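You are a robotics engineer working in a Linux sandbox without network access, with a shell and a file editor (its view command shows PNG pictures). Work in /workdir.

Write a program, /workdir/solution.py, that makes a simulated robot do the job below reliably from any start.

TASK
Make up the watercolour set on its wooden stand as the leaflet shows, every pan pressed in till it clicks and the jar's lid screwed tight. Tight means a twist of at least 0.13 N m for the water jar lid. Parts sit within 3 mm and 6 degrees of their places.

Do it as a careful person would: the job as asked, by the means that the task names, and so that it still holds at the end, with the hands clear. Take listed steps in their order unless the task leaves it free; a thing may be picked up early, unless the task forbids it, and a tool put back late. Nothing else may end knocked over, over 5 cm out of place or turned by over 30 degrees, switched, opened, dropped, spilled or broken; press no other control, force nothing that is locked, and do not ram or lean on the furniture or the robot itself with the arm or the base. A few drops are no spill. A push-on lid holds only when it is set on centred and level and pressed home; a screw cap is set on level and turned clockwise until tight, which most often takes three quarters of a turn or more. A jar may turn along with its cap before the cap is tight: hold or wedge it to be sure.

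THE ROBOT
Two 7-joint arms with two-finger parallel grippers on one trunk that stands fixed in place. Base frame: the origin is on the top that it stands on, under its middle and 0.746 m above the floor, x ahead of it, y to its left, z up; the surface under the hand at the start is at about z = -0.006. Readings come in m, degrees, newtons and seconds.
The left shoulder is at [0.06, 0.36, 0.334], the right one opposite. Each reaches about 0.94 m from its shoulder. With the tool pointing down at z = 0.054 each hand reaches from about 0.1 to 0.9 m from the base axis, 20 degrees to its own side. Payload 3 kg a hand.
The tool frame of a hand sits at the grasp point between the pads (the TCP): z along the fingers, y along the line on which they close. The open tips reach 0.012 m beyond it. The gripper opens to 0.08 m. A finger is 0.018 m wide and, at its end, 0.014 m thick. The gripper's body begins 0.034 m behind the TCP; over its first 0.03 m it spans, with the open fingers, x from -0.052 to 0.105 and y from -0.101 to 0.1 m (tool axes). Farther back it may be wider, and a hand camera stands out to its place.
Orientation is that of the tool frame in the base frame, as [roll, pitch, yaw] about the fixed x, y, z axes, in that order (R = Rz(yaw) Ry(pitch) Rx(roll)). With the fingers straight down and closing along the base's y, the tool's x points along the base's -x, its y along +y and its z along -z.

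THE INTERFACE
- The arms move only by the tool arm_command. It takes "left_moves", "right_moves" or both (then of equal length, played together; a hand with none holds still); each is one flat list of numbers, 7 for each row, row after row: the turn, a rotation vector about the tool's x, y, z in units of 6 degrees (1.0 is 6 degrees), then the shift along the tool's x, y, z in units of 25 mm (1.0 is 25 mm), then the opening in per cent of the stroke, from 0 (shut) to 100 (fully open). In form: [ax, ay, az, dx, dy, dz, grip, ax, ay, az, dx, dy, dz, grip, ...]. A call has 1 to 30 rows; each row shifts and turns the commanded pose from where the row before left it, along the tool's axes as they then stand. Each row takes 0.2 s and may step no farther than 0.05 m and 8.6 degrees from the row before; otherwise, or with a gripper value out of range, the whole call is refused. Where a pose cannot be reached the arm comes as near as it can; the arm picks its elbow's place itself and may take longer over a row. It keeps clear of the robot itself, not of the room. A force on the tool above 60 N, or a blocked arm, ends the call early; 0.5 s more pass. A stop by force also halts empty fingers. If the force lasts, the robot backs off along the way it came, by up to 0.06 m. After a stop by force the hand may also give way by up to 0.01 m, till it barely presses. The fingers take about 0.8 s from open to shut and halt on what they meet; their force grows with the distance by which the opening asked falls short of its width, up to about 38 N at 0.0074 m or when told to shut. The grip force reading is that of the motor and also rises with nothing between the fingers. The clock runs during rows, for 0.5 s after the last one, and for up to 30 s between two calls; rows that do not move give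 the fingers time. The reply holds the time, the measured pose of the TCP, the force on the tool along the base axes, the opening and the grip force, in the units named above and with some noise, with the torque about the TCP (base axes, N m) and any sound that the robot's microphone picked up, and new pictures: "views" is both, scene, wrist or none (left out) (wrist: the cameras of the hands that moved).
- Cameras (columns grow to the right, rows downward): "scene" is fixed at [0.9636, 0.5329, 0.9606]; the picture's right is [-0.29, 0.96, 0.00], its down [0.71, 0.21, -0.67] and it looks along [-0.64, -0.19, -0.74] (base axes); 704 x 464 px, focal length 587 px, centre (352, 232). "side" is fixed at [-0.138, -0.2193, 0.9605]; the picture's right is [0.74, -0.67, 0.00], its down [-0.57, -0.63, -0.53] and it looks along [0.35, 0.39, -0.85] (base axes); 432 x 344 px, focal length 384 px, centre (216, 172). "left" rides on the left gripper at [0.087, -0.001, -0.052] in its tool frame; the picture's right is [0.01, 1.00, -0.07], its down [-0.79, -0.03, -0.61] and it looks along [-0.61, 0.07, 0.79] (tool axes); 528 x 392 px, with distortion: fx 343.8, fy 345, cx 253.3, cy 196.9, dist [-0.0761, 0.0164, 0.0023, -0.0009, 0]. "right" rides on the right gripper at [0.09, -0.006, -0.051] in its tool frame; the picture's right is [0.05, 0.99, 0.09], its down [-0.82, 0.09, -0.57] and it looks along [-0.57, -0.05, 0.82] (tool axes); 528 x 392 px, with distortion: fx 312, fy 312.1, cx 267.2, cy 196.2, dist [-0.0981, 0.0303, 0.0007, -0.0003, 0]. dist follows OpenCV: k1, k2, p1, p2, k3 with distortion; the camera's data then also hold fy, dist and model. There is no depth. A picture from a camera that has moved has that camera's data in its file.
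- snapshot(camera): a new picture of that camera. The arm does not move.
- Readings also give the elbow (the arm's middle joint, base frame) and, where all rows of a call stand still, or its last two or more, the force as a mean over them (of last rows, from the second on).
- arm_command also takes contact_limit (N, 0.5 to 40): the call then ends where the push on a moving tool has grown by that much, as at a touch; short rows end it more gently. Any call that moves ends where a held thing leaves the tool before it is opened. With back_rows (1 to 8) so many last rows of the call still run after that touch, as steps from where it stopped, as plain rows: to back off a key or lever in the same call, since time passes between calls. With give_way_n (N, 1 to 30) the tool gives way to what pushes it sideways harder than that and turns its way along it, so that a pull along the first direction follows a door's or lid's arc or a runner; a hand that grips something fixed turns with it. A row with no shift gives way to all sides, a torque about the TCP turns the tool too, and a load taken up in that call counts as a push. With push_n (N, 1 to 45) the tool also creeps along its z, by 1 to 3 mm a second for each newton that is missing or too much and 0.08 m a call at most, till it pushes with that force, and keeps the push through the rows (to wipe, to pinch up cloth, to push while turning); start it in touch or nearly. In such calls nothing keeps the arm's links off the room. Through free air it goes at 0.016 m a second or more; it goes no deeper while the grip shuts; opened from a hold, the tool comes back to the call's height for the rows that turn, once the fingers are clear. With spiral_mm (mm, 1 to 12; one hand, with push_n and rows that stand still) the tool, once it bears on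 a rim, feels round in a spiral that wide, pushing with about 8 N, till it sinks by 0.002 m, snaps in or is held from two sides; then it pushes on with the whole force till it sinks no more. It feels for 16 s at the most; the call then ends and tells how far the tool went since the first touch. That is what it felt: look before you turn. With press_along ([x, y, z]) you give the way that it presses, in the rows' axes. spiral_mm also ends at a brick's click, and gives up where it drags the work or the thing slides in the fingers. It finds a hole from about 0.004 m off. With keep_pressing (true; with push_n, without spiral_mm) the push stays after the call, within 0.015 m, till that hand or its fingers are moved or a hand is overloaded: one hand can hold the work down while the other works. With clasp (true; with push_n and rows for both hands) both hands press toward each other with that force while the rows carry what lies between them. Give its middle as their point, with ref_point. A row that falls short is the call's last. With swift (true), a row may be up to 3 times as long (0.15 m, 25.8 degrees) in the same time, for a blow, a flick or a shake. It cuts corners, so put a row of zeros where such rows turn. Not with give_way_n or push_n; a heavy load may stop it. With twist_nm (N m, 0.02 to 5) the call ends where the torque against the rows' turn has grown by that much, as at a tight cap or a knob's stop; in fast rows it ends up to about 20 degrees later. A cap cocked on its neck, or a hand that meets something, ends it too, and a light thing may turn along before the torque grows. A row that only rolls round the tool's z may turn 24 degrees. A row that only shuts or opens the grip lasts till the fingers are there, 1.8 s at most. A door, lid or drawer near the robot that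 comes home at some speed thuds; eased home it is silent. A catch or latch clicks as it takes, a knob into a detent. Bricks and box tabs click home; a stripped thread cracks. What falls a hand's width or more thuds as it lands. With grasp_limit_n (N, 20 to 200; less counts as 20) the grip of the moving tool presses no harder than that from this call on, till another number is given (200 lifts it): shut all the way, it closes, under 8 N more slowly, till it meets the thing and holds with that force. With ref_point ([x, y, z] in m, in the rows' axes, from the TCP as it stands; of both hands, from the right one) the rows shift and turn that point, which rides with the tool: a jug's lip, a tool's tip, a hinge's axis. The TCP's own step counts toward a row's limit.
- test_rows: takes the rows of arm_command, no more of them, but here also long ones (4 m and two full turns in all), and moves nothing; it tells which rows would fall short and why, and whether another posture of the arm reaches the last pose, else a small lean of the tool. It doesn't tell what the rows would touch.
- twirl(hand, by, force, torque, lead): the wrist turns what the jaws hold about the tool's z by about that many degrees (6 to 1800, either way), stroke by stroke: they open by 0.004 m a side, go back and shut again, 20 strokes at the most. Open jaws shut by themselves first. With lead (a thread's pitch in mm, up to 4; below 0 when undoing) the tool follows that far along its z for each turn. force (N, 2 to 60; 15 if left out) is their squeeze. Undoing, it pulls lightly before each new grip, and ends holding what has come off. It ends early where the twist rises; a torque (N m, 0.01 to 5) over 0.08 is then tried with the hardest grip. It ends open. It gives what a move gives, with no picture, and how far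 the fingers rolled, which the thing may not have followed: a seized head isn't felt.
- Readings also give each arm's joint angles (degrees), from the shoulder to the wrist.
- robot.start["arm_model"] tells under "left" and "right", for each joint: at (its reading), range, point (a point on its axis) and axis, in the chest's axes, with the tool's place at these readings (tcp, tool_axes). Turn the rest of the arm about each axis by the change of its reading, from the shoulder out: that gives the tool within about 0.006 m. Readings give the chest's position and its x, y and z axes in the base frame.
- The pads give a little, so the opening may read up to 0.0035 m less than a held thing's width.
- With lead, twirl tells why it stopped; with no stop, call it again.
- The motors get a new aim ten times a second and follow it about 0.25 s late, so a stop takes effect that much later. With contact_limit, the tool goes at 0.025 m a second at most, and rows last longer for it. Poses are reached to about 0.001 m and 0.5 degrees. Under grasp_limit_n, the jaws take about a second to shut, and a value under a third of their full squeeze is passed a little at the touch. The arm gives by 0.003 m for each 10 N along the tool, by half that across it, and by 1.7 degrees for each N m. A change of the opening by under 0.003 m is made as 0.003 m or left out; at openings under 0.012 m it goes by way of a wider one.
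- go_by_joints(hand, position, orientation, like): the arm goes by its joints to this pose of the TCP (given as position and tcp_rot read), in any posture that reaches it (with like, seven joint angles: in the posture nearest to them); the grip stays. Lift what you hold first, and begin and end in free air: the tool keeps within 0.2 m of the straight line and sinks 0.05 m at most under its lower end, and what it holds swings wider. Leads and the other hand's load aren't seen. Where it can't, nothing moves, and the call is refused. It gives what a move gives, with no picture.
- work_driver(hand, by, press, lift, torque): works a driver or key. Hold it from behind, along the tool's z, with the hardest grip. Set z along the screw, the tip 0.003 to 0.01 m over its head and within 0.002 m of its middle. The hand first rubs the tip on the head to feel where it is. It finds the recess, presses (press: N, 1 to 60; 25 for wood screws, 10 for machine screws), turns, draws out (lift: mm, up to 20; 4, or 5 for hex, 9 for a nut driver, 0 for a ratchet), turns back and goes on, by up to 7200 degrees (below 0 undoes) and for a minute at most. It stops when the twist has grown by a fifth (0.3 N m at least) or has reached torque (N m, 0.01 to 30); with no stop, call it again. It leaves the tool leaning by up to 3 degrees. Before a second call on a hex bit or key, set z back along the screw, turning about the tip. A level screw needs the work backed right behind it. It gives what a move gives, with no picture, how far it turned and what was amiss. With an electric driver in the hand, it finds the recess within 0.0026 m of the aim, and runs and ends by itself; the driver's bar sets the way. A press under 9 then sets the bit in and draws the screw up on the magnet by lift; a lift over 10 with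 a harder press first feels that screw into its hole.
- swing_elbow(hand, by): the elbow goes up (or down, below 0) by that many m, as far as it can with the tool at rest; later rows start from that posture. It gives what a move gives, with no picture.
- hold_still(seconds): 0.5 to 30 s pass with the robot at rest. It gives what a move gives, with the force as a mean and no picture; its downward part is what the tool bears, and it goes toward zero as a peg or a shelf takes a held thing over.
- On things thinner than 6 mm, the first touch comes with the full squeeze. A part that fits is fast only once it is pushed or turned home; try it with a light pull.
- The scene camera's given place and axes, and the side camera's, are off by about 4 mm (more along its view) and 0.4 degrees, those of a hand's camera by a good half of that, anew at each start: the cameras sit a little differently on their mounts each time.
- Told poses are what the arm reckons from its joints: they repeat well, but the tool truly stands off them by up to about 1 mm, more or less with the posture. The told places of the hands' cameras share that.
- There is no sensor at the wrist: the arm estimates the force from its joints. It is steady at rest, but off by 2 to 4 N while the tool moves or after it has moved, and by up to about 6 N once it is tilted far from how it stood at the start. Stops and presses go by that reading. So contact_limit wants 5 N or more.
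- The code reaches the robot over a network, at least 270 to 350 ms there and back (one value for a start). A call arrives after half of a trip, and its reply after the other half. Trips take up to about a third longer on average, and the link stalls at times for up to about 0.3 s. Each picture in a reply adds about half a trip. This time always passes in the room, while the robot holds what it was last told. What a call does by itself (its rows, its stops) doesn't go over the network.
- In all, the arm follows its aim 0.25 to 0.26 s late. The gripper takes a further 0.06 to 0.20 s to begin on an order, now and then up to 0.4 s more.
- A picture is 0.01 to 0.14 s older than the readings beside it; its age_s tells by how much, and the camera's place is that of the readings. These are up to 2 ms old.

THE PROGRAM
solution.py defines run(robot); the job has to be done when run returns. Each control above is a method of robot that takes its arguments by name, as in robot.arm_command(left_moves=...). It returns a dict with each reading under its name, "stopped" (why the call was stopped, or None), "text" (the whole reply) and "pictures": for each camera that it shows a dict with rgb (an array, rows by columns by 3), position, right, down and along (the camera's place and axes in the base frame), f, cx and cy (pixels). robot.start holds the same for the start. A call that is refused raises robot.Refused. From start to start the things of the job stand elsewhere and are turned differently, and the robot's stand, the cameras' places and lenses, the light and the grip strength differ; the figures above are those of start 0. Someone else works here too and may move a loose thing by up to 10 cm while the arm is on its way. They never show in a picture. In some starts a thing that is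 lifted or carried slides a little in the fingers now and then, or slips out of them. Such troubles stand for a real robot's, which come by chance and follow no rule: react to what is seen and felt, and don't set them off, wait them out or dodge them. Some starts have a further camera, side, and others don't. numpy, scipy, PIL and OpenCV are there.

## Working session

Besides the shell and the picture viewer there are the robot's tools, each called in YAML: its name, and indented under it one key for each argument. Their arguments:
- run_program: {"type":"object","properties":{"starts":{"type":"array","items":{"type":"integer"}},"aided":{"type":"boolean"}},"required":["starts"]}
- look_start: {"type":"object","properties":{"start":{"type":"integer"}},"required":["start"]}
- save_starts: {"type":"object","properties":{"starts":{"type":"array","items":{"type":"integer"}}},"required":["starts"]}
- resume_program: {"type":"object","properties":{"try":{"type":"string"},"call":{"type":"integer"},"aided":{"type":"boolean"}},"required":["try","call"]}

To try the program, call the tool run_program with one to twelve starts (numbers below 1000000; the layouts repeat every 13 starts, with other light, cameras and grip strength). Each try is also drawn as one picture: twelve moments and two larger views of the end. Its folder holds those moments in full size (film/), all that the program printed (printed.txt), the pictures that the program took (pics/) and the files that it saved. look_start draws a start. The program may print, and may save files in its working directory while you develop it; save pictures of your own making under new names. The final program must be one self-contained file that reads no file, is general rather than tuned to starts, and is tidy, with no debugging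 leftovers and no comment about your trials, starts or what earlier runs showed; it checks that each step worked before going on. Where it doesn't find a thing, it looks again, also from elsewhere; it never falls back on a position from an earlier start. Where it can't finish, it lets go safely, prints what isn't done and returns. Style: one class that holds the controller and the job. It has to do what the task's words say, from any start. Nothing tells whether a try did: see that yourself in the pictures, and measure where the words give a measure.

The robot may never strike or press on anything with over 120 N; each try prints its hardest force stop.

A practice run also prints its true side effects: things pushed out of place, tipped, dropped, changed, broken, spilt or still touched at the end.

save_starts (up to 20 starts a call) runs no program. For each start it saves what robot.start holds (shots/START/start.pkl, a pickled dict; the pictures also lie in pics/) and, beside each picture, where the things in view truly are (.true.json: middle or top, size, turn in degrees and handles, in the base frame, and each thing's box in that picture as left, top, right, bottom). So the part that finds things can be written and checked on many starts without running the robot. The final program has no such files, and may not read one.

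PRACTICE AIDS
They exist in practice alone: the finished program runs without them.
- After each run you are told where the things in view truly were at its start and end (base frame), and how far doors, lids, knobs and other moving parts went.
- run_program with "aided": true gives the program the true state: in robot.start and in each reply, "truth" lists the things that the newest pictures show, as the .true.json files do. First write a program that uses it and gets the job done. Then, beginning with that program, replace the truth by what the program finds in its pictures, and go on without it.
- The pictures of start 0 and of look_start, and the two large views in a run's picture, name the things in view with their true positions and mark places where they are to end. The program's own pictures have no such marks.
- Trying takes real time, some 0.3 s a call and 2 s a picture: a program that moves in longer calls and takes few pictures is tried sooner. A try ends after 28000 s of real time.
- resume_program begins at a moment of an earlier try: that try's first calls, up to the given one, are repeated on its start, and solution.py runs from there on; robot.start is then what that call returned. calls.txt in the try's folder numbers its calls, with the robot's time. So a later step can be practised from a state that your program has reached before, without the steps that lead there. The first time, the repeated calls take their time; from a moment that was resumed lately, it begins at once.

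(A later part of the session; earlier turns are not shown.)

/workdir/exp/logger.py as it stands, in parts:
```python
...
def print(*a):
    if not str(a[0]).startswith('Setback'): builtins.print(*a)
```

run_program:
  starts: [257,258,259,260,261,262,263,264,265,266,267,268]

```text
start 257: the program ran to its end; ended at 1652 s after 732 calls; force stops 0; side effects: none; picture: runs/043_start257/film.png
truly, at the start (base frame, m): wooden paint stand middle [0.28, 0.138, 0.01], turned -96.0 degrees; mixing dish middle [0.099, 0.024, 0.003], turned 12.0 degrees; mixing dish middle [0.308, -0.175, 0.003], turned -11.0 degrees; square water jar middle [0.039, -0.223, 0.017], turned -81.0 degrees; block eraser middle [0.171, -0.14, 0.002], turned -31.0 degrees; red round brush middle [0.477, -0.202, 0.014], turned -93.0 degrees; blue wash brush middle [0.394, -0.197, 0.014], turned -93.0 degrees; yellow sketching pencil middle [0.436, -0.197, 0.014], turned -93.0 degrees; white paint pan middle [0.329, 0.351, 0.009], turned -94.0 degrees; yellow paint pan middle [0.269, 0.407, 0.009], turned -94.0 degrees; grey paint pan middle [0.332, 0.403, 0.009], turned -94.0 degrees; red paint pan middle [0.336, 0.455, 0.009], turned -94.0 degrees; pink paint pan middle [0.276, 0.511, 0.009], turned -94.0 degrees; orange paint pan middle [0.396, 0.399, 0.009], turned -94.0 degrees; blue paint pan middle [0.265, 0.355, 0.009], turned -94.0 degrees; green paint pan middle [0.339, 0.507, 0.009], turned -94.0 degrees
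truly, at the end (base frame, m): wooden paint stand middle [0.28, 0.137, 0.01], turned -96.0 degrees; mixing dish middle [0.198, 0.025, 0.016], turned -4.0 degrees; mixing dish middle [0.263, 0.018, 0.016], turned -15.0 degrees; square water jar middle [0.333, 0.011, 0.03], turned 173.0 degrees; block eraser middle [0.233, 0.09, 0.015], turned -96.0 degrees; red round brush middle [0.319, 0.193, 0.025], turned -96.0 degrees; blue wash brush middle [0.346, 0.19, 0.025], turned -96.0 degrees; yellow sketching pencil middle [0.373, 0.188, 0.025], turned -96.0 degrees; white paint pan middle [0.282, 0.275, 0.014], turned -96.0 degrees; yellow paint pan middle [0.279, 0.248, 0.014], turned -96.0 degrees; grey paint pan middle [0.276, 0.22, 0.014], turned -96.0 degrees; red paint pan middle [0.274, 0.193, 0.014], turned 84.0 degrees; pink paint pan middle [0.271, 0.165, 0.014], turned 84.0 degrees; orange paint pan middle [0.268, 0.138, 0.014], turned -96.0 degrees; blue paint pan middle [0.224, 0.281, 0.014], turned -96.0 degrees; green paint pan middle [0.221, 0.254, 0.014], turned -96.0 degrees
Setback: the green pan slipped out of the grip.
Setback: the purple pan is no longer there.
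The watercolour set is made up.

start 258: the program ran to its end; ended at 1429 s after 681 calls; force stops 0; side effects: none; picture: runs/043_start258/film.png
truly, at the start (base frame, m): wooden paint stand middle [0.312, -0.083, 0.01], turned -85.0 degrees; mixing dish middle [0.105, -0.22, 0.004], turned 28.0 degrees; mixing dish middle [0.215, -0.358, 0.004], turned 17.0 degrees; square water jar middle [0.302, -0.496, 0.018], turned -114.0 degrees; block eraser middle [0.309, -0.316, 0.002], turned 13.0 degrees; red round brush middle [0.516, -0.39, 0.015], turned -82.0 degrees; blue wash brush middle [0.432, -0.401, 0.015], turned -82.0 degrees; yellow sketching pencil middle [0.474, -0.394, 0.015], turned -82.0 degrees; white paint pan middle [0.265, 0.171, 0.009], turned -104.0 degrees; yellow paint pan middle [0.212, 0.242, 0.009], turned -104.0 degrees; orange paint pan middle [0.346, 0.209, 0.009], turned -104.0 degrees; red paint pan middle [0.292, 0.28, 0.009], turned -104.0 degrees; pink paint pan middle [0.238, 0.351, 0.009], turned -104.0 degrees; purple paint pan middle [0.372, 0.319, 0.009], turned -104.0 degrees; blue paint pan middle [0.198, 0.187, 0.009], turned -104.0 degrees; grey paint pan middle [0.279, 0.225, 0.009], turned -104.0 degrees
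truly, at the end (base frame, m): wooden paint stand middle [0.313, -0.083, 0.01], turned -85.0 degrees; mixing dish middle [0.317, -0.205, 0.016], turned -47.0 degrees; mixing dish middle [0.252, -0.21, 0.016], turned -41.0 degrees; square water jar middle [0.388, -0.199, 0.03], turned -85.0 degrees; block eraser middle [0.275, -0.139, 0.015], turned -86.0 degrees; red round brush middle [0.341, -0.021, 0.025], turned -85.0 degrees; blue wash brush middle [0.369, -0.019, 0.025], turned -85.0 degrees; yellow sketching pencil middle [0.396, -0.015, 0.025], turned -85.0 degrees; white paint pan middle [0.289, 0.055, 0.015], turned 94.0 degrees; yellow paint pan middle [0.292, 0.027, 0.015], turned -85.0 degrees; orange paint pan middle [0.294, -0.001, 0.015], turned -86.0 degrees; red paint pan middle [0.296, -0.028, 0.015], turned 95.0 degrees; pink paint pan middle [0.298, -0.056, 0.015], turned -86.0 degrees; purple paint pan middle [0.301, -0.084, 0.015], turned -85.0 degrees; blue paint pan middle [0.231, 0.05, 0.015], turned -85.0 degrees; grey paint pan middle [0.233, 0.022, 0.015], turned -85.0 degrees
The watercolour set is made up.

start 259: the program ran to its end; ended at 1411 s after 676 calls; force stops 0; side effects: none; picture: runs/043_start259/film.png
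truly, at the start (base frame, m): wooden paint stand middle [0.352, -0.086, 0.011], turned -91.0 degrees; mixing dish middle [0.166, -0.287, 0.005], turned -21.0 degrees; mixing dish middle [0.179, -0.38, 0.005], turned 3.0 degrees; square water jar middle [0.214, -0.496, 0.018], turned -62.0 degrees; block eraser middle [0.259, -0.333, 0.004], turned -29.0 degrees; red round brush middle [0.439, -0.395, 0.015], turned -91.0 degrees; blue wash brush middle [0.358, -0.394, 0.015], turned -91.0 degrees; yellow sketching pencil middle [0.398, -0.393, 0.015], turned -91.0 degrees; white paint pan middle [0.321, 0.187, 0.01], turned -74.0 degrees; yellow paint pan middle [0.248, 0.218, 0.01], turned -74.0 degrees; orange paint pan middle [0.366, 0.252, 0.01], turned -74.0 degrees; red paint pan middle [0.293, 0.283, 0.01], turned -74.0 degrees; pink paint pan middle [0.221, 0.314, 0.01], turned -74.0 degrees; purple paint pan middle [0.339, 0.348, 0.01], turned -74.0 degrees; blue paint pan middle [0.262, 0.17, 0.01], turned -74.0 degrees; grey paint pan middle [0.307, 0.235, 0.01], turned -74.0 degrees
truly, at the end (base frame, m): wooden paint stand middle [0.353, -0.085, 0.011], turned -92.0 degrees; mixing dish middle [0.281, -0.201, 0.017], turned -101.0 degrees; mixing dish middle [0.344, -0.203, 0.017], turned -60.0 degrees; square water jar middle [0.413, -0.204, 0.03], turned -2.0 degrees; block eraser middle [0.31, -0.135, 0.016], turned -92.0 degrees; red round brush middle [0.386, -0.029, 0.025], turned -92.0 degrees; blue wash brush middle [0.412, -0.03, 0.025], turned -92.0 degrees; yellow sketching pencil middle [0.439, -0.029, 0.025], turned -92.0 degrees; white paint pan middle [0.344, 0.049, 0.015], turned -92.0 degrees; yellow paint pan middle [0.344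, 0.022, 0.015], turned -92.0 degrees; orange paint pan middle [0.343, -0.005, 0.015], turned -92.0 degrees; red paint pan middle [0.342, -0.032, 0.015], turned -92.0 degrees; pink paint pan middle [0.341, -0.058, 0.015], turned -92.0 degrees; purple paint pan middle [0.341, -0.085, 0.015], turned -92.0 degrees; blue paint pan middle [0.288, 0.05, 0.015], turned -92.0 degrees; grey paint pan middle [0.287, 0.024, 0.015], turned -92.0 degrees
The watercolour set is made up.

start 260: the program ran to its end; ended at 1216 s after 565 calls; force stops 0; side effects: none; picture: runs/043_start260/film.png
truly, at the start (base frame, m): wooden paint stand middle [0.308, 0.179, 0.01], turned -92.0 degrees; mixing dish middle [0.15, 0.067, 0.003], turned 21.0 degrees; mixing dish middle [0.197, -0.031, 0.003], turned 23.0 degrees; square water jar middle [0.113, -0.09, 0.017], turned -96.0 degrees; block eraser middle [0.318, -0.064, 0.002], turned 20.0 degrees; red round brush middle [0.486, -0.137, 0.014], turned -83.0 degrees; blue wash brush middle [0.405, -0.146, 0.014], turned -83.0 degrees; yellow sketching pencil middle [0.445, -0.139, 0.014], turned -83.0 degrees; white paint pan middle [0.276, 0.436, 0.009], turned -110.0 degrees; yellow paint pan middle [0.23, 0.513, 0.009], turned -110.0 degrees; grey paint pan middle [0.295, 0.489, 0.009], turned -110.0 degrees; red paint pan middle [0.314, 0.543, 0.009], turned -110.0 degrees; pink paint pan middle [0.268, 0.619, 0.009], turned -110.0 degrees; green paint pan middle [0.333, 0.596, 0.009], turned -110.0 degrees; blue paint pan middle [0.211, 0.459, 0.009], turned -110.0 degrees; teal paint pan middle [0.341, 0.413, 0.009], turned -110.0 degrees
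truly, at the end (base frame, m): wooden paint stand middle [0.308, 0.178, 0.01], turned -92.0 degrees; mixing dish middle [0.236, 0.062, 0.015], turned -5.0 degrees; mixing dish middle [0.3, 0.06, 0.015], turned 16.0 degrees; square water jar middle [0.368, 0.058, 0.029], turned -92.0 degrees; block eraser middle [0.266, 0.129, 0.014], turned 88.0 degrees; red round brush middle [0.341, 0.235, 0.024], turned -92.0 degrees; blue wash brush middle [0.368, 0.234, 0.024], turned -92.0 degrees; yellow sketching pencil middle [0.394, 0.233, 0.024], turned -92.0 degrees; white paint pan middle [0.3, 0.312, 0.014], turned 89.0 degrees; yellow paint pan middle [0.299, 0.286, 0.014], turned -92.0 degrees; grey paint pan middle [0.299, 0.259, 0.014], turned 88.0 degrees; red paint pan middle [0.298, 0.232, 0.014], turned 88.0 degrees; pink paint pan middle [0.297, 0.205, 0.014], turned 88.0 degrees; green paint pan middle [0.296, 0.178, 0.014], turned -92.0 degrees; blue paint pan middle [0.243, 0.314, 0.014], turned -92.0 degrees; teal paint pan middle [0.243, 0.287, 0.014], turned -92.0 degrees
The watercolour set is made up.

start 261: the program ran to its end; ended at 1401 s after 666 calls; force stops 0; side effects: none; picture: runs/043_start261/film.png
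truly, at the start (base frame, m): wooden paint stand middle [0.342, -0.155, 0.009], turned -87.0 degrees; mixing dish middle [0.204, -0.336, 0.002], turned 5.0 degrees; mixing dish middle [0.225, -0.42, 0.002], turned -12.0 degrees; square water jar middle [0.269, -0.572, 0.016], turned -54.0 degrees; block eraser middle [0.327, -0.389, 0.001], turned -22.0 degrees; red round brush middle [0.511, -0.479, 0.013], turned -88.0 degrees; blue wash brush middle [0.428, -0.482, 0.013], turned -88.0 degrees; yellow sketching pencil middle [0.469, -0.478, 0.013], turned -88.0 degrees; white paint pan middle [0.293, 0.11, 0.008], turned -63.0 degrees; yellow paint pan middle [0.215, 0.128, 0.008], turned -63.0 degrees; orange paint pan middle [0.326, 0.184, 0.008], turned -63.0 degrees; red paint pan middle [0.247, 0.201, 0.008], turned -63.0 degrees; pink paint pan middle [0.169, 0.219, 0.008], turned -63.0 degrees; green paint pan middle [0.225, 0.247, 0.008], turned -63.0 degrees; blue paint pan middle [0.238, 0.082, 0.008], turned -63.0 degrees; grey paint pan middle [0.27, 0.156, 0.008], turned -63.0 degrees
truly, at the end (base frame, m): wooden paint stand middle [0.344, -0.155, 0.009], turned -87.0 degrees; mixing dish middle [0.343, -0.276, 0.015], turned 18.0 degrees; mixing dish middle [0.279, -0.279, 0.015], turned 5.0 degrees; square water jar middle [0.415, -0.272, 0.029], turned 1.0 degrees; block eraser middle [0.305, -0.209, 0.014], turned 93.0 degrees; red round brush middle [0.372, -0.095, 0.023], turned -87.0 degrees; blue wash brush middle [0.4, -0.094, 0.023], turned -87.0 degrees; yellow sketching pencil middle [0.427, -0.092, 0.023], turned -87.0 degrees; white paint pan middle [0.325, -0.019, 0.013], turned -87.0 degrees; yellow paint pan middle [0.326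, -0.046, 0.013], turned -87.0 degrees; orange paint pan middle [0.327, -0.074, 0.013], turned -87.0 degrees; red paint pan middle [0.328, -0.101, 0.013], turned -87.0 degrees; pink paint pan middle [0.33, -0.129, 0.013], turned 93.0 degrees; green paint pan middle [0.331, -0.156, 0.013], turned -87.0 degrees; blue paint pan middle [0.266, -0.022, 0.013], turned -87.0 degrees; grey paint pan middle [0.268, -0.049, 0.013], turned -87.0 degrees
Setback: the blue pan is no longer there.
Setback: the arm refuses the way.
The watercolour set is made up.

start 262: the program ran to its end; ended at 1587 s after 757 calls; force stops 0; side effects: none; picture: runs/043_start262/film.png
truly, at the start (base frame, m): wooden paint stand middle [0.282, -0.175, 0.016], turned -87.0 degrees; mixing dish middle [0.186, -0.388, 0.009], turned 3.0 degrees; mixing dish middle [0.228, -0.464, 0.009], turned 6.0 degrees; square water jar middle [0.218, -0.552, 0.023], turned -60.0 degrees; block eraser middle [0.344, -0.386, 0.008], turned 12.0 degrees; red round brush middle [0.515, -0.443, 0.02], turned -61.0 degrees; blue wash brush middle [0.442, -0.484, 0.02], turned -61.0 degrees; yellow sketching pencil middle [0.477, -0.462, 0.02], turned -61.0 degrees; white paint pan middle [0.231, 0.062, 0.014], turned -91.0 degrees; yellow paint pan middle [0.161, 0.121, 0.014], turned -91.0 degrees; grey paint pan middle [0.232, 0.12, 0.014], turned -91.0 degrees; red paint pan middle [0.233, 0.178, 0.014], turned -91.0 degrees; pink paint pan middle [0.163, 0.237, 0.014], turned -91.0 degrees; green paint pan middle [0.234, 0.236, 0.014], turned -91.0 degrees; blue paint pan middle [0.16, 0.063, 0.014], turned -91.0 degrees; teal paint pan middle [0.302, 0.06, 0.014], turned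 -91.0 degrees
truly, at the end (base frame, m): wooden paint stand middle [0.283, -0.175, 0.016], turned -87.0 degrees; mixing dish middle [0.284, -0.296, 0.022], turned -17.0 degrees; mixing dish middle [0.22, -0.3, 0.022], turned 20.0 degrees; square water jar middle [0.356, -0.292, 0.036], turned 2.0 degrees; block eraser middle [0.244, -0.23, 0.021], turned -87.0 degrees; red round brush middle [0.312, -0.114, 0.031], turned -87.0 degrees; blue wash brush middle [0.339, -0.112, 0.031], turned -87.0 degrees; yellow sketching pencil middle [0.366, -0.11, 0.031], turned -87.0 degrees; white paint pan middle [0.262, -0.037, 0.02], turned -87.0 degrees; yellow paint pan middle [0.263, -0.065, 0.02], turned -87.0 degrees; grey paint pan middle [0.265, -0.093, 0.02], turned -87.0 degrees; red paint pan middle [0.267, -0.12, 0.02], turned 93.0 degrees; pink paint pan middle [0.268, -0.148, 0.02], turned 93.0 degrees; green paint pan middle [0.27, -0.176, 0.02], turned -87.0 degrees; blue paint pan middle [0.203, -0.041, 0.02], turned -86.0 degrees; teal paint pan middle [0.205, -0.068, 0.02], turned -87.0 degrees
Setback: the pink pan is no longer there.
The watercolour set is made up.

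start 263: the program ran to its end; ended at 1306 s after 603 calls; force stops 0; side effects: none; picture: runs/043_start263/film.png
truly, at the start (base frame, m): wooden paint stand middle [0.35, -0.157, 0.014], turned -88.0 degrees; mixing dish middle [0.203, -0.392, 0.007], turned 9.0 degrees; mixing dish middle [0.211, -0.472, 0.007], turned 2.0 degrees; square water jar middle [0.136, -0.505, 0.021], turned -90.0 degrees; block eraser middle [0.292, -0.392, 0.006], turned 24.0 degrees; red round brush middle [0.457, -0.474, 0.018], turned -85.0 degrees; blue wash brush middle [0.377, -0.48, 0.018], turned -85.0 degrees; yellow sketching pencil middle [0.417, -0.475, 0.018], turned -85.0 degrees; white paint pan middle [0.273, 0.094, 0.012], turned -76.0 degrees; yellow paint pan middle [0.2, 0.128, 0.012], turned -76.0 degrees; grey paint pan middle [0.26, 0.143, 0.012], turned -76.0 degrees; red paint pan middle [0.248, 0.193, 0.012], turned -76.0 degrees; pink paint pan middle [0.175, 0.227, 0.012], turned -76.0 degrees; green paint pan middle [0.235, 0.242, 0.012], turned -76.0 degrees; blue paint pan middle [0.212, 0.078, 0.012], turned -76.0 degrees; teal paint pan middle [0.333, 0.109, 0.012], turned -76.0 degrees
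truly, at the end (base frame, m): wooden paint stand middle [0.35, -0.157, 0.014], turned -87.0 degrees; mixing dish middle [0.35, -0.274, 0.019], turned 8.0 degrees; mixing dish middle [0.288, -0.277, 0.019], turned 62.0 degrees; square water jar middle [0.419, -0.27, 0.033], turned 91.0 degrees; block eraser middle [0.312, -0.21, 0.018], turned 93.0 degrees; red round brush middle [0.378, -0.099, 0.028], turned -87.0 degrees; blue wash brush middle [0.405, -0.099, 0.028], turned -87.0 degrees; yellow sketching pencil middle [0.431, -0.095, 0.028], turned -87.0 degrees; white paint pan middle [0.332, -0.025, 0.018], turned -87.0 degrees; yellow paint pan middle [0.333, -0.052, 0.018], turned -87.0 degrees; grey paint pan middle [0.334, -0.079, 0.018], turned -87.0 degrees; red paint pan middle [0.335, -0.105, 0.018], turned -87.0 degrees; pink paint pan middle [0.337, -0.132, 0.018], turned -87.0 degrees; green paint pan middle [0.338, -0.158, 0.018], turned -87.0 degrees; blue paint pan middle [0.276, -0.028, 0.018], turned -87.0 degrees; teal paint pan middle [0.277, -0.055, 0.018], turned -87.0 degrees
Setback: the green pan slipped out of the grip.
The watercolour set is made up.

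start 264: the program ran to its end; ended at 1313 s after 587 calls; force stops 0; side effects: none; picture: runs/043_start264/film.png
truly, at the start (base frame, m): wooden paint stand middle [0.319, 0.111, 0.017], turned -89.0 degrees; mixing dish middle [0.111, -0.084, 0.01], turned -12.0 degrees; mixing dish middle [0.184, -0.178, 0.01], turned -31.0 degrees; square water jar middle [0.101, -0.161, 0.024], turned -84.0 degrees; block eraser middle [0.291, -0.146, 0.009], turned -32.0 degrees; red round brush middle [0.514, -0.224, 0.021], turned -118.0 degrees; blue wash brush middle [0.439, -0.183, 0.021], turned -118.0 degrees; yellow sketching pencil middle [0.477, -0.202, 0.021], turned -118.0 degrees; white paint pan middle [0.329, 0.349, 0.015], turned -85.0 degrees; yellow paint pan middle [0.255, 0.399, 0.015], turned -85.0 degrees; grey paint pan middle [0.324, 0.405, 0.015], turned -85.0 degrees; red paint pan middle [0.319, 0.461, 0.015], turned -85.0 degrees; pink paint pan middle [0.245, 0.511, 0.015], turned -85.0 degrees; orange paint pan middle [0.393, 0.411, 0.015], turned -85.0 degrees; blue paint pan middle [0.261, 0.342, 0.015], turned -85.0 degrees; green paint pan middle [0.314, 0.518, 0.015], turned -85.0 degrees
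truly, at the end (base frame, m): wooden paint stand middle [0.319, 0.113, 0.017], turned -89.0 degrees; mixing dish middle [0.317, -0.011, 0.022], turned -111.0 degrees; mixing dish middle [0.25, -0.012, 0.022], turned -75.0 degrees; square water jar middle [0.389, -0.009, 0.037], turned -1.0 degrees; block eraser middle [0.278, 0.059, 0.021], turned 91.0 degrees; red round brush middle [0.351, 0.175, 0.032], turned -89.0 degrees; blue wash brush middle [0.379, 0.175, 0.032], turned -89.0 degrees; yellow sketching pencil middle [0.407, 0.177, 0.032], turned -89.0 degrees; white paint pan middle [0.304, 0.254, 0.021], turned -89.0 degrees; yellow paint pan middle [0.305, 0.226, 0.021], turned -89.0 degrees; grey paint pan middle [0.305, 0.198, 0.021], turned -89.0 degrees; red paint pan middle [0.305, 0.169, 0.021], turned 91.0 degrees; pink paint pan middle [0.306, 0.141, 0.021], turned 91.0 degrees; orange paint pan middle [0.306, 0.113, 0.021], turned -89.0 degrees; blue paint pan middle [0.244, 0.253, 0.021], turned -89.0 degrees; green paint pan middle [0.245, 0.225, 0.021], turned 91.0 degrees
Setback: the white pan is no longer there.
The watercolour set is made up.

start 265: the program ran to its end; ended at 1369 s after 649 calls; force stops 1, the hardest at 60 N; side effects: none; picture: runs/043_start265/film.png
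truly, at the start (base frame, m): wooden paint stand middle [0.243, -0.157, 0.007], turned -92.0 degrees; mixing dish middle [0.235, -0.384, 0.0], turned -1.0 degrees; mixing dish middle [0.16, -0.463, 0.0], turned -9.0 degrees; square water jar middle [0.232, -0.573, 0.014], turned -68.0 degrees; block eraser middle [0.297, -0.431, -0.001], turned -18.0 degrees; red round brush middle [0.575, -0.388, 0.011], turned -80.0 degrees; blue wash brush middle [0.493, -0.402, 0.011], turned -80.0 degrees; yellow sketching pencil middle [0.534, -0.393, 0.011], turned -80.0 degrees; white paint pan middle [0.291, 0.119, 0.006], turned -64.0 degrees; yellow paint pan middle [0.214, 0.137, 0.006], turned -64.0 degrees; grey paint pan middle [0.269, 0.164, 0.006], turned -64.0 degrees; red paint pan middle [0.247, 0.209, 0.006], turned -64.0 degrees; pink paint pan middle [0.169, 0.227, 0.006], turned -64.0 degrees; orange paint pan middle [0.324, 0.191, 0.006], turned -64.0 degrees; blue paint pan middle [0.236, 0.092, 0.006], turned -64.0 degrees; green paint pan middle [0.224, 0.254, 0.006], turned -64.0 degrees
truly, at the end (base frame, m): wooden paint stand middle [0.249, -0.144, 0.007], turned -92.0 degrees; mixing dish middle [0.177, -0.261, 0.013], turned 18.0 degrees; mixing dish middle [0.24, -0.263, 0.013], turned 82.0 degrees; square water jar middle [0.31, -0.266, 0.027], turned -3.0 degrees; block eraser middle [0.205, -0.193, 0.012], turned 88.0 degrees; red round brush middle [0.282, -0.087, 0.022], turned -92.0 degrees; blue wash brush middle [0.31, -0.087, 0.022], turned -92.0 degrees; yellow sketching pencil middle [0.337, -0.087, 0.022], turned -92.0 degrees; white paint pan middle [0.24, -0.007, 0.011], turned -91.0 degrees; yellow paint pan middle [0.24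, -0.034, 0.011], turned -92.0 degrees; grey paint pan middle [0.239, -0.062, 0.011], turned 88.0 degrees; red paint pan middle [0.238, -0.089, 0.011], turned 88.0 degrees; pink paint pan middle [0.237, -0.116, 0.011], turned 89.0 degrees; orange paint pan middle [0.236, -0.144, 0.011], turned -92.0 degrees; blue paint pan middle [0.183, -0.005, 0.011], turned -91.0 degrees; green paint pan middle [0.182, -0.033, 0.011], turned 88.0 degrees
Setback: the grey pan is no longer there.
The watercolour set is made up.

start 266: the program ran to its end; ended at 1340 s after 630 calls; force stops 0; side effects: none; picture: runs/043_start266/film.png
truly, at the start (base frame, m): wooden paint stand middle [0.265, 0.2, 0.01], turned -84.0 degrees; mixing dish middle [0.181, -0.022, 0.003], turned -16.0 degrees; mixing dish middle [0.1, -0.091, 0.003], turned 11.0 degrees; square water jar middle [0.182, -0.118, 0.017], turned -52.0 degrees; block eraser middle [0.306, -0.056, 0.002], turned 25.0 degrees; red round brush middle [0.469, -0.077, 0.014], turned -92.0 degrees; blue wash brush middle [0.385, -0.073, 0.014], turned -92.0 degrees; yellow sketching pencil middle [0.427, -0.073, 0.014], turned -92.0 degrees; white paint pan middle [0.238, 0.433, 0.009], turned -81.0 degrees; yellow paint pan middle [0.166, 0.475, 0.009], turned -81.0 degrees; orange paint pan middle [0.293, 0.495, 0.009], turned -81.0 degrees; red paint pan middle [0.221, 0.537, 0.009], turned -81.0 degrees; pink paint pan middle [0.15, 0.579, 0.009], turned -81.0 degrees; green paint pan middle [0.213, 0.588, 0.009], turned -81.0 degrees; blue paint pan middle [0.174, 0.423, 0.009], turned -81.0 degrees; grey paint pan middle [0.23, 0.485, 0.009], turned -81.0 degrees
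truly, at the end (base frame, m): wooden paint stand middle [0.284, 0.179, 0.01], turned -85.0 degrees; mixing dish middle [0.289, 0.057, 0.015], turned -76.0 degrees; mixing dish middle [0.223, 0.052, 0.015], turned 62.0 degrees; square water jar middle [0.36, 0.064, 0.03], turned -176.0 degrees; block eraser middle [0.246, 0.124, 0.014], turned 95.0 degrees; red round brush middle [0.311, 0.242, 0.024], turned -85.0 degrees; blue wash brush middle [0.338, 0.244, 0.024], turned -85.0 degrees; yellow sketching pencil middle [0.365, 0.248, 0.024], turned -85.0 degrees; white paint pan middle [0.259, 0.316, 0.014], turned -84.0 degrees; yellow paint pan middle [0.261, 0.288, 0.014], turned 95.0 degrees; orange paint pan middle [0.264, 0.261, 0.014], turned -85.0 degrees; red paint pan middle [0.266, 0.233, 0.014], turned 95.0 degrees; pink paint pan middle [0.269, 0.205, 0.014], turned 95.0 degrees; green paint pan middle [0.271, 0.178, 0.014], turned -85.0 degrees; blue paint pan middle [0.2, 0.311, 0.014], turned -85.0 degrees; grey paint pan middle [0.203, 0.283, 0.014], turned 95.0 degrees
Setback: the red pan is no longer there.
The watercolour set is made up.

start 267: the program ran to its end; ended at 1243 s after 591 calls; force stops 0; side effects: none; picture: runs/043_start267/film.png
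truly, at the start (base frame, m): wooden paint stand middle [0.308, -0.163, 0.008], turned -97.0 degrees; mixing dish middle [0.184, -0.391, 0.001], turned -2.0 degrees; mixing dish middle [0.229, -0.468, 0.001], turned -2.0 degrees; square water jar middle [0.302, -0.583, 0.015], turned -101.0 degrees; block eraser middle [0.286, -0.393, 0.0], turned 7.0 degrees; red round brush middle [0.461, -0.517, 0.012], turned -98.0 degrees; blue wash brush middle [0.376, -0.505, 0.012], turned -98.0 degrees; yellow sketching pencil middle [0.419, -0.509, 0.012], turned -98.0 degrees; white paint pan middle [0.272, 0.1, 0.007], turned -93.0 degrees; yellow paint pan middle [0.213, 0.155, 0.007], turned -93.0 degrees; grey paint pan middle [0.275, 0.151, 0.007], turned -93.0 degrees; red paint pan middle [0.278, 0.201, 0.007], turned -93.0 degrees; pink paint pan middle [0.219, 0.256, 0.007], turned -93.0 degrees; green paint pan middle [0.281, 0.252, 0.007], turned -93.0 degrees; blue paint pan middle [0.21, 0.104, 0.007], turned -93.0 degrees; teal paint pan middle [0.334, 0.097, 0.007], turned -93.0 degrees
truly, at the end (base frame, m): wooden paint stand middle [0.31, -0.164, 0.008], turned -97.0 degrees; mixing dish middle [0.29, -0.286, 0.014], turned -45.0 degrees; mixing dish middle [0.225, -0.278, 0.014], turned -26.0 degrees; square water jar middle [0.362, -0.295, 0.028], turned -99.0 degrees; block eraser middle [0.261, -0.212, 0.013], turned 83.0 degrees; red round brush middle [0.351, -0.108, 0.023], turned -97.0 degrees; blue wash brush middle [0.379, -0.111, 0.023], turned -97.0 degrees; yellow sketching pencil middle [0.407, -0.114, 0.023], turned -97.0 degrees; white paint pan middle [0.315, -0.022, 0.012], turned -98.0 degrees; yellow paint pan middle [0.312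, -0.05, 0.012], turned -97.0 degrees; grey paint pan middle [0.308, -0.078, 0.012], turned -97.0 degrees; red paint pan middle [0.305, -0.106, 0.012], turned 83.0 degrees; pink paint pan middle [0.301, -0.134, 0.012], turned 83.0 degrees; green paint pan middle [0.297, -0.163, 0.012], turned -97.0 degrees; blue paint pan middle [0.256, -0.014, 0.012], turned -97.0 degrees; teal paint pan middle [0.252, -0.043, 0.012], turned -97.0 degrees
The watercolour set is made up.

start 268: the program ran to its end; ended at 1398 s after 592 calls; force stops 1, the hardest at 60 N; side effects: none; picture: runs/043_start268/film.png
truly, at the start (base frame, m): wooden paint stand middle [0.253, 0.217, 0.006], turned -135.0 degrees; mixing dish middle [0.016, 0.137, 0.0], turned -16.0 degrees; mixing dish middle [0.075, 0.065, 0.0], turned -68.0 degrees; square water jar middle [-0.089, 0.03, 0.013], turned -162.0 degrees; block eraser middle [0.145, -0.003, -0.001], turned -53.0 degrees; red round brush middle [0.188, -0.195, 0.01], turned -167.0 degrees; blue wash brush middle [0.17, -0.119, 0.01], turned -167.0 degrees; yellow sketching pencil middle [0.181, -0.157, 0.01], turned -167.0 degrees; white paint pan middle [0.359, 0.45, 0.005], turned -147.0 degrees; yellow paint pan middle [0.367, 0.528, 0.005], turned -147.0 degrees; teal paint pan middle [0.393, 0.399, 0.005], turned -147.0 degrees; red paint pan middle [0.442, 0.505, 0.005], turned -147.0 degrees; pink paint pan middle [0.45, 0.583, 0.005], turned -147.0 degrees; purple paint pan middle [0.518, 0.481, 0.005], turned -147.0 degrees; blue paint pan middle [0.325, 0.501, 0.005], turned -147.0 degrees; green paint pan middle [0.484, 0.532, 0.005], turned -147.0 degrees
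truly, at the end (base frame, m): wooden paint stand middle [0.274, 0.197, 0.006], turned -135.0 degrees; mixing dish middle [0.191, 0.121, 0.011], turned 103.0 degrees; mixing dish middle [0.147, 0.163, 0.011], turned -57.0 degrees; square water jar middle [0.237, 0.074, 0.025], turned 134.0 degrees; block eraser middle [0.211, 0.19, 0.01], turned -134.0 degrees; red round brush middle [0.333, 0.214, 0.02], turned -135.0 degrees; blue wash brush middle [0.352, 0.197, 0.02], turned -135.0 degrees; yellow sketching pencil middle [0.371, 0.179, 0.02], turned -135.0 degrees; white paint pan middle [0.356, 0.296, 0.01], turned -135.0 degrees; yellow paint pan middle [0.338, 0.278, 0.01], turned -135.0 degrees; teal paint pan middle [0.319, 0.26, 0.01], turned -135.0 degrees; red paint pan middle [0.301, 0.241, 0.01], turned -135.0 degrees; pink paint pan middle [0.283, 0.223, 0.01], turned -135.0 degrees; purple paint pan middle [0.265, 0.205, 0.01], turned -135.0 degrees; blue paint pan middle [0.317, 0.334, 0.01], turned -135.0 degrees; green paint pan middle [0.299, 0.316, 0.01], turned -135.0 degrees
Setback: the grey pan is no longer there.
Setback: the arm has no clear way.
The watercolour set is made up.
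```

```bash
cd /workdir && cmp solution.py runs/043_start268/solution.py && echo same && python - <<'E' | python tr.py | sed 's/\[[^]]*\] others/others/'
D={
257:(-96,[280,137,198,25,263,18,333,11,233,90,319,193,346,190,373,188,282,275,279,248,276,220,274,193,271,165,268,138,224,281,221,254]),
258:(-85,[313,-83,317,-205,252,-210,388,-199,275,-139,341,-21,369,-19,396,-15,289,55,292,27,294,-1,296,-28,298,-56,301,-84,231,50,233,22]),
259:(-92,[353,-85,281,-201,344,-203,413,-204,310,-135,386,-29,412,-30,439,-29,344,49,344,22,343,-5,342,-32,341,-58,341,-85,288,50,287,24]),
260:(-92,[308,178,236,62,300,60,368,58,266,129,341,235,368,234,394,233,300,312,299,286,299,259,298,232,297,205,296,178,243,314,243,287]),
261:(-87,[344,-155,343,-276,279,-279,415,-272,305,-209,372,-95,400,-94,427,-92,325,-19,326,-46,327,-74,328,-101,330,-129,331,-156,266,-22,268,-49]),
262:(-87,[283,-175,284,-296,220,-300,356,-292,244,-230,312,-114,339,-112,366,-110,262,-37,263,-65,265,-93,267,-120,268,-148,270,-176,203,-41,205,-68]),
263:(-87,[350,-157,350,-274,288,-277,419,-270,312,-210,378,-99,405,-99,431,-95,332,-25,333,-52,334,-79,335,-105,337,-132,338,-158,276,-28,277,-55]),
264:(-89,[319,113,317,-11,250,-12,389,-9,278,59,351,175,379,175,407,177,304,254,305,226,305,198,305,169,306,141,306,113,244,253,245,225]),
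265:(-92,[249,-144,177,-261,240,-263,310,-266,205,-193,282,-87,310,-87,337,-87,240,-7,240,-34,239,-62,238,-89,237,-116,236,-144,183,-5,182,-33]),
266:(-85,[284,179,289,57,223,52,360,64,246,124,311,242,338,244,365,248,259,316,261,288,264,261,266,233,269,205,271,178,200,311,203,283]),
267:(-97,[310,-164,290,-286,225,-278,362,-295,261,-212,351,-108,379,-111,407,-114,315,-22,312,-50,308,-78,305,-106,301,-134,297,-163,256,-14,252,-43]),
268:(-135,[274,197,191,121,147,163,237,74,211,190,333,214,352,197,371,179,356,296,338,278,319,260,301,241,283,223,265,205,317,334,299,316])}
N=['stand','dish','dish','jar','eraser','round brush','wash brush','s pencil']+['pan']*8
for k,(a,v) in D.items(): print(f'{k}:',*[f'{n} [{x/1000}, {y/1000}, 0], turned {a}' for n,x,y in zip(N,v[::2],v[1::2])])
E
python - <<'E'
import glob,cv2,numpy as np
ims=[]
for r in sorted(glob.glob('runs/043*')):
    F=sorted((f for f in glob.glob(r+'/pics/*.png') if 'left' in f or 'right' in f),key=lambda f:int(f.split('/')[-1].split('_')[0]))
    im=cv2.resize(cv2.imread(F[-1]),(352,261),interpolation=3);cv2.putText(im,r[-3:],(4,18),0,.6,(0,255,0),2);ims.append(im)
cv2.imwrite('v/a.png',np.vstack([np.hstack(ims[i:i+4]) for i in range(0,12,4)]))
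E
```

```text
same
257: others max 0.7 round[-0.9  0.1] wash[-0.7  0.8] s[0.3 1.3]
258: others max 0.7 round[-0.1 -0.3] wash[0.  0.9] s[-0.1  1.3]
259: others max 0.7 round[-0.1 -0.2] wash[ 0.1 -0.1] s[0. 1.]
260: others max 0.7 round[-0.8 -1. ] wash[-0.6  0.1] s[1.3 0.2]
261: others max 0.9 round[-0.3 -1.4] wash[0.  0.1] s[1.  0.7]
262: others max 0.7 round[ 0.3 -0. ] wash[-0.1  0.3] s[1.3 0.6]
263: others max 0.8 round[-0.4 -0.9] wash[0.9 0.4] s[-0.2  1. ]
264: others max 0.7 round[-0.8 -0.9] wash[-0.3 -0.2] s[0.1 0.6]
265: others max 1.3 round[ 0.5 -1. ] wash[-0.3  0.7] s[0.6 1.3]
266: others max 0.9 round[-1.1 -0.2] wash[-0.8  0.1] s[-0.7  0.6]
267: others max 0.9 round[ 0.1 -0.3] wash[-0.4  0.6] s[0.9 1.4]
268: others max 0.8 round[ 0.6 -0.4] wash[-0.8  0.2] s[0.1 1.6]
```

View /workdir/v/a.png

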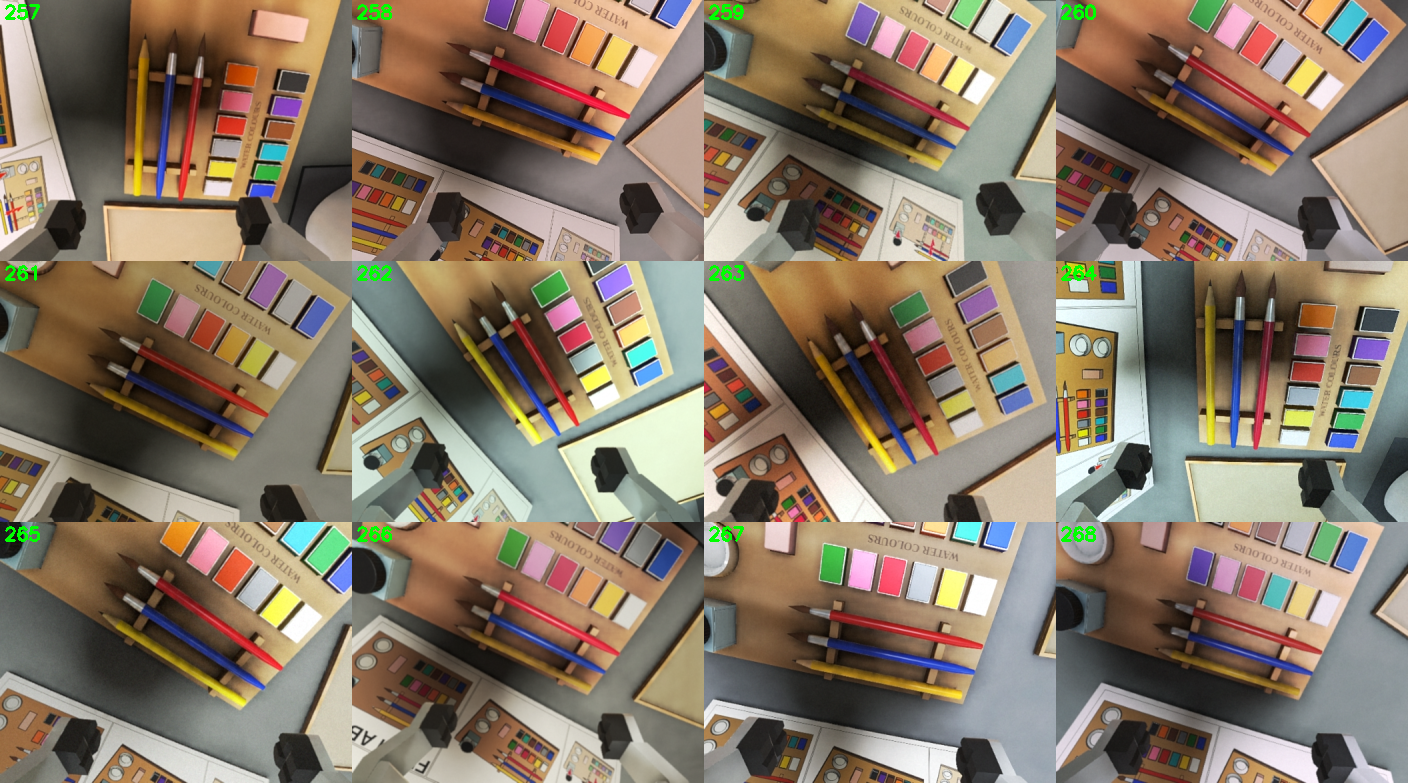

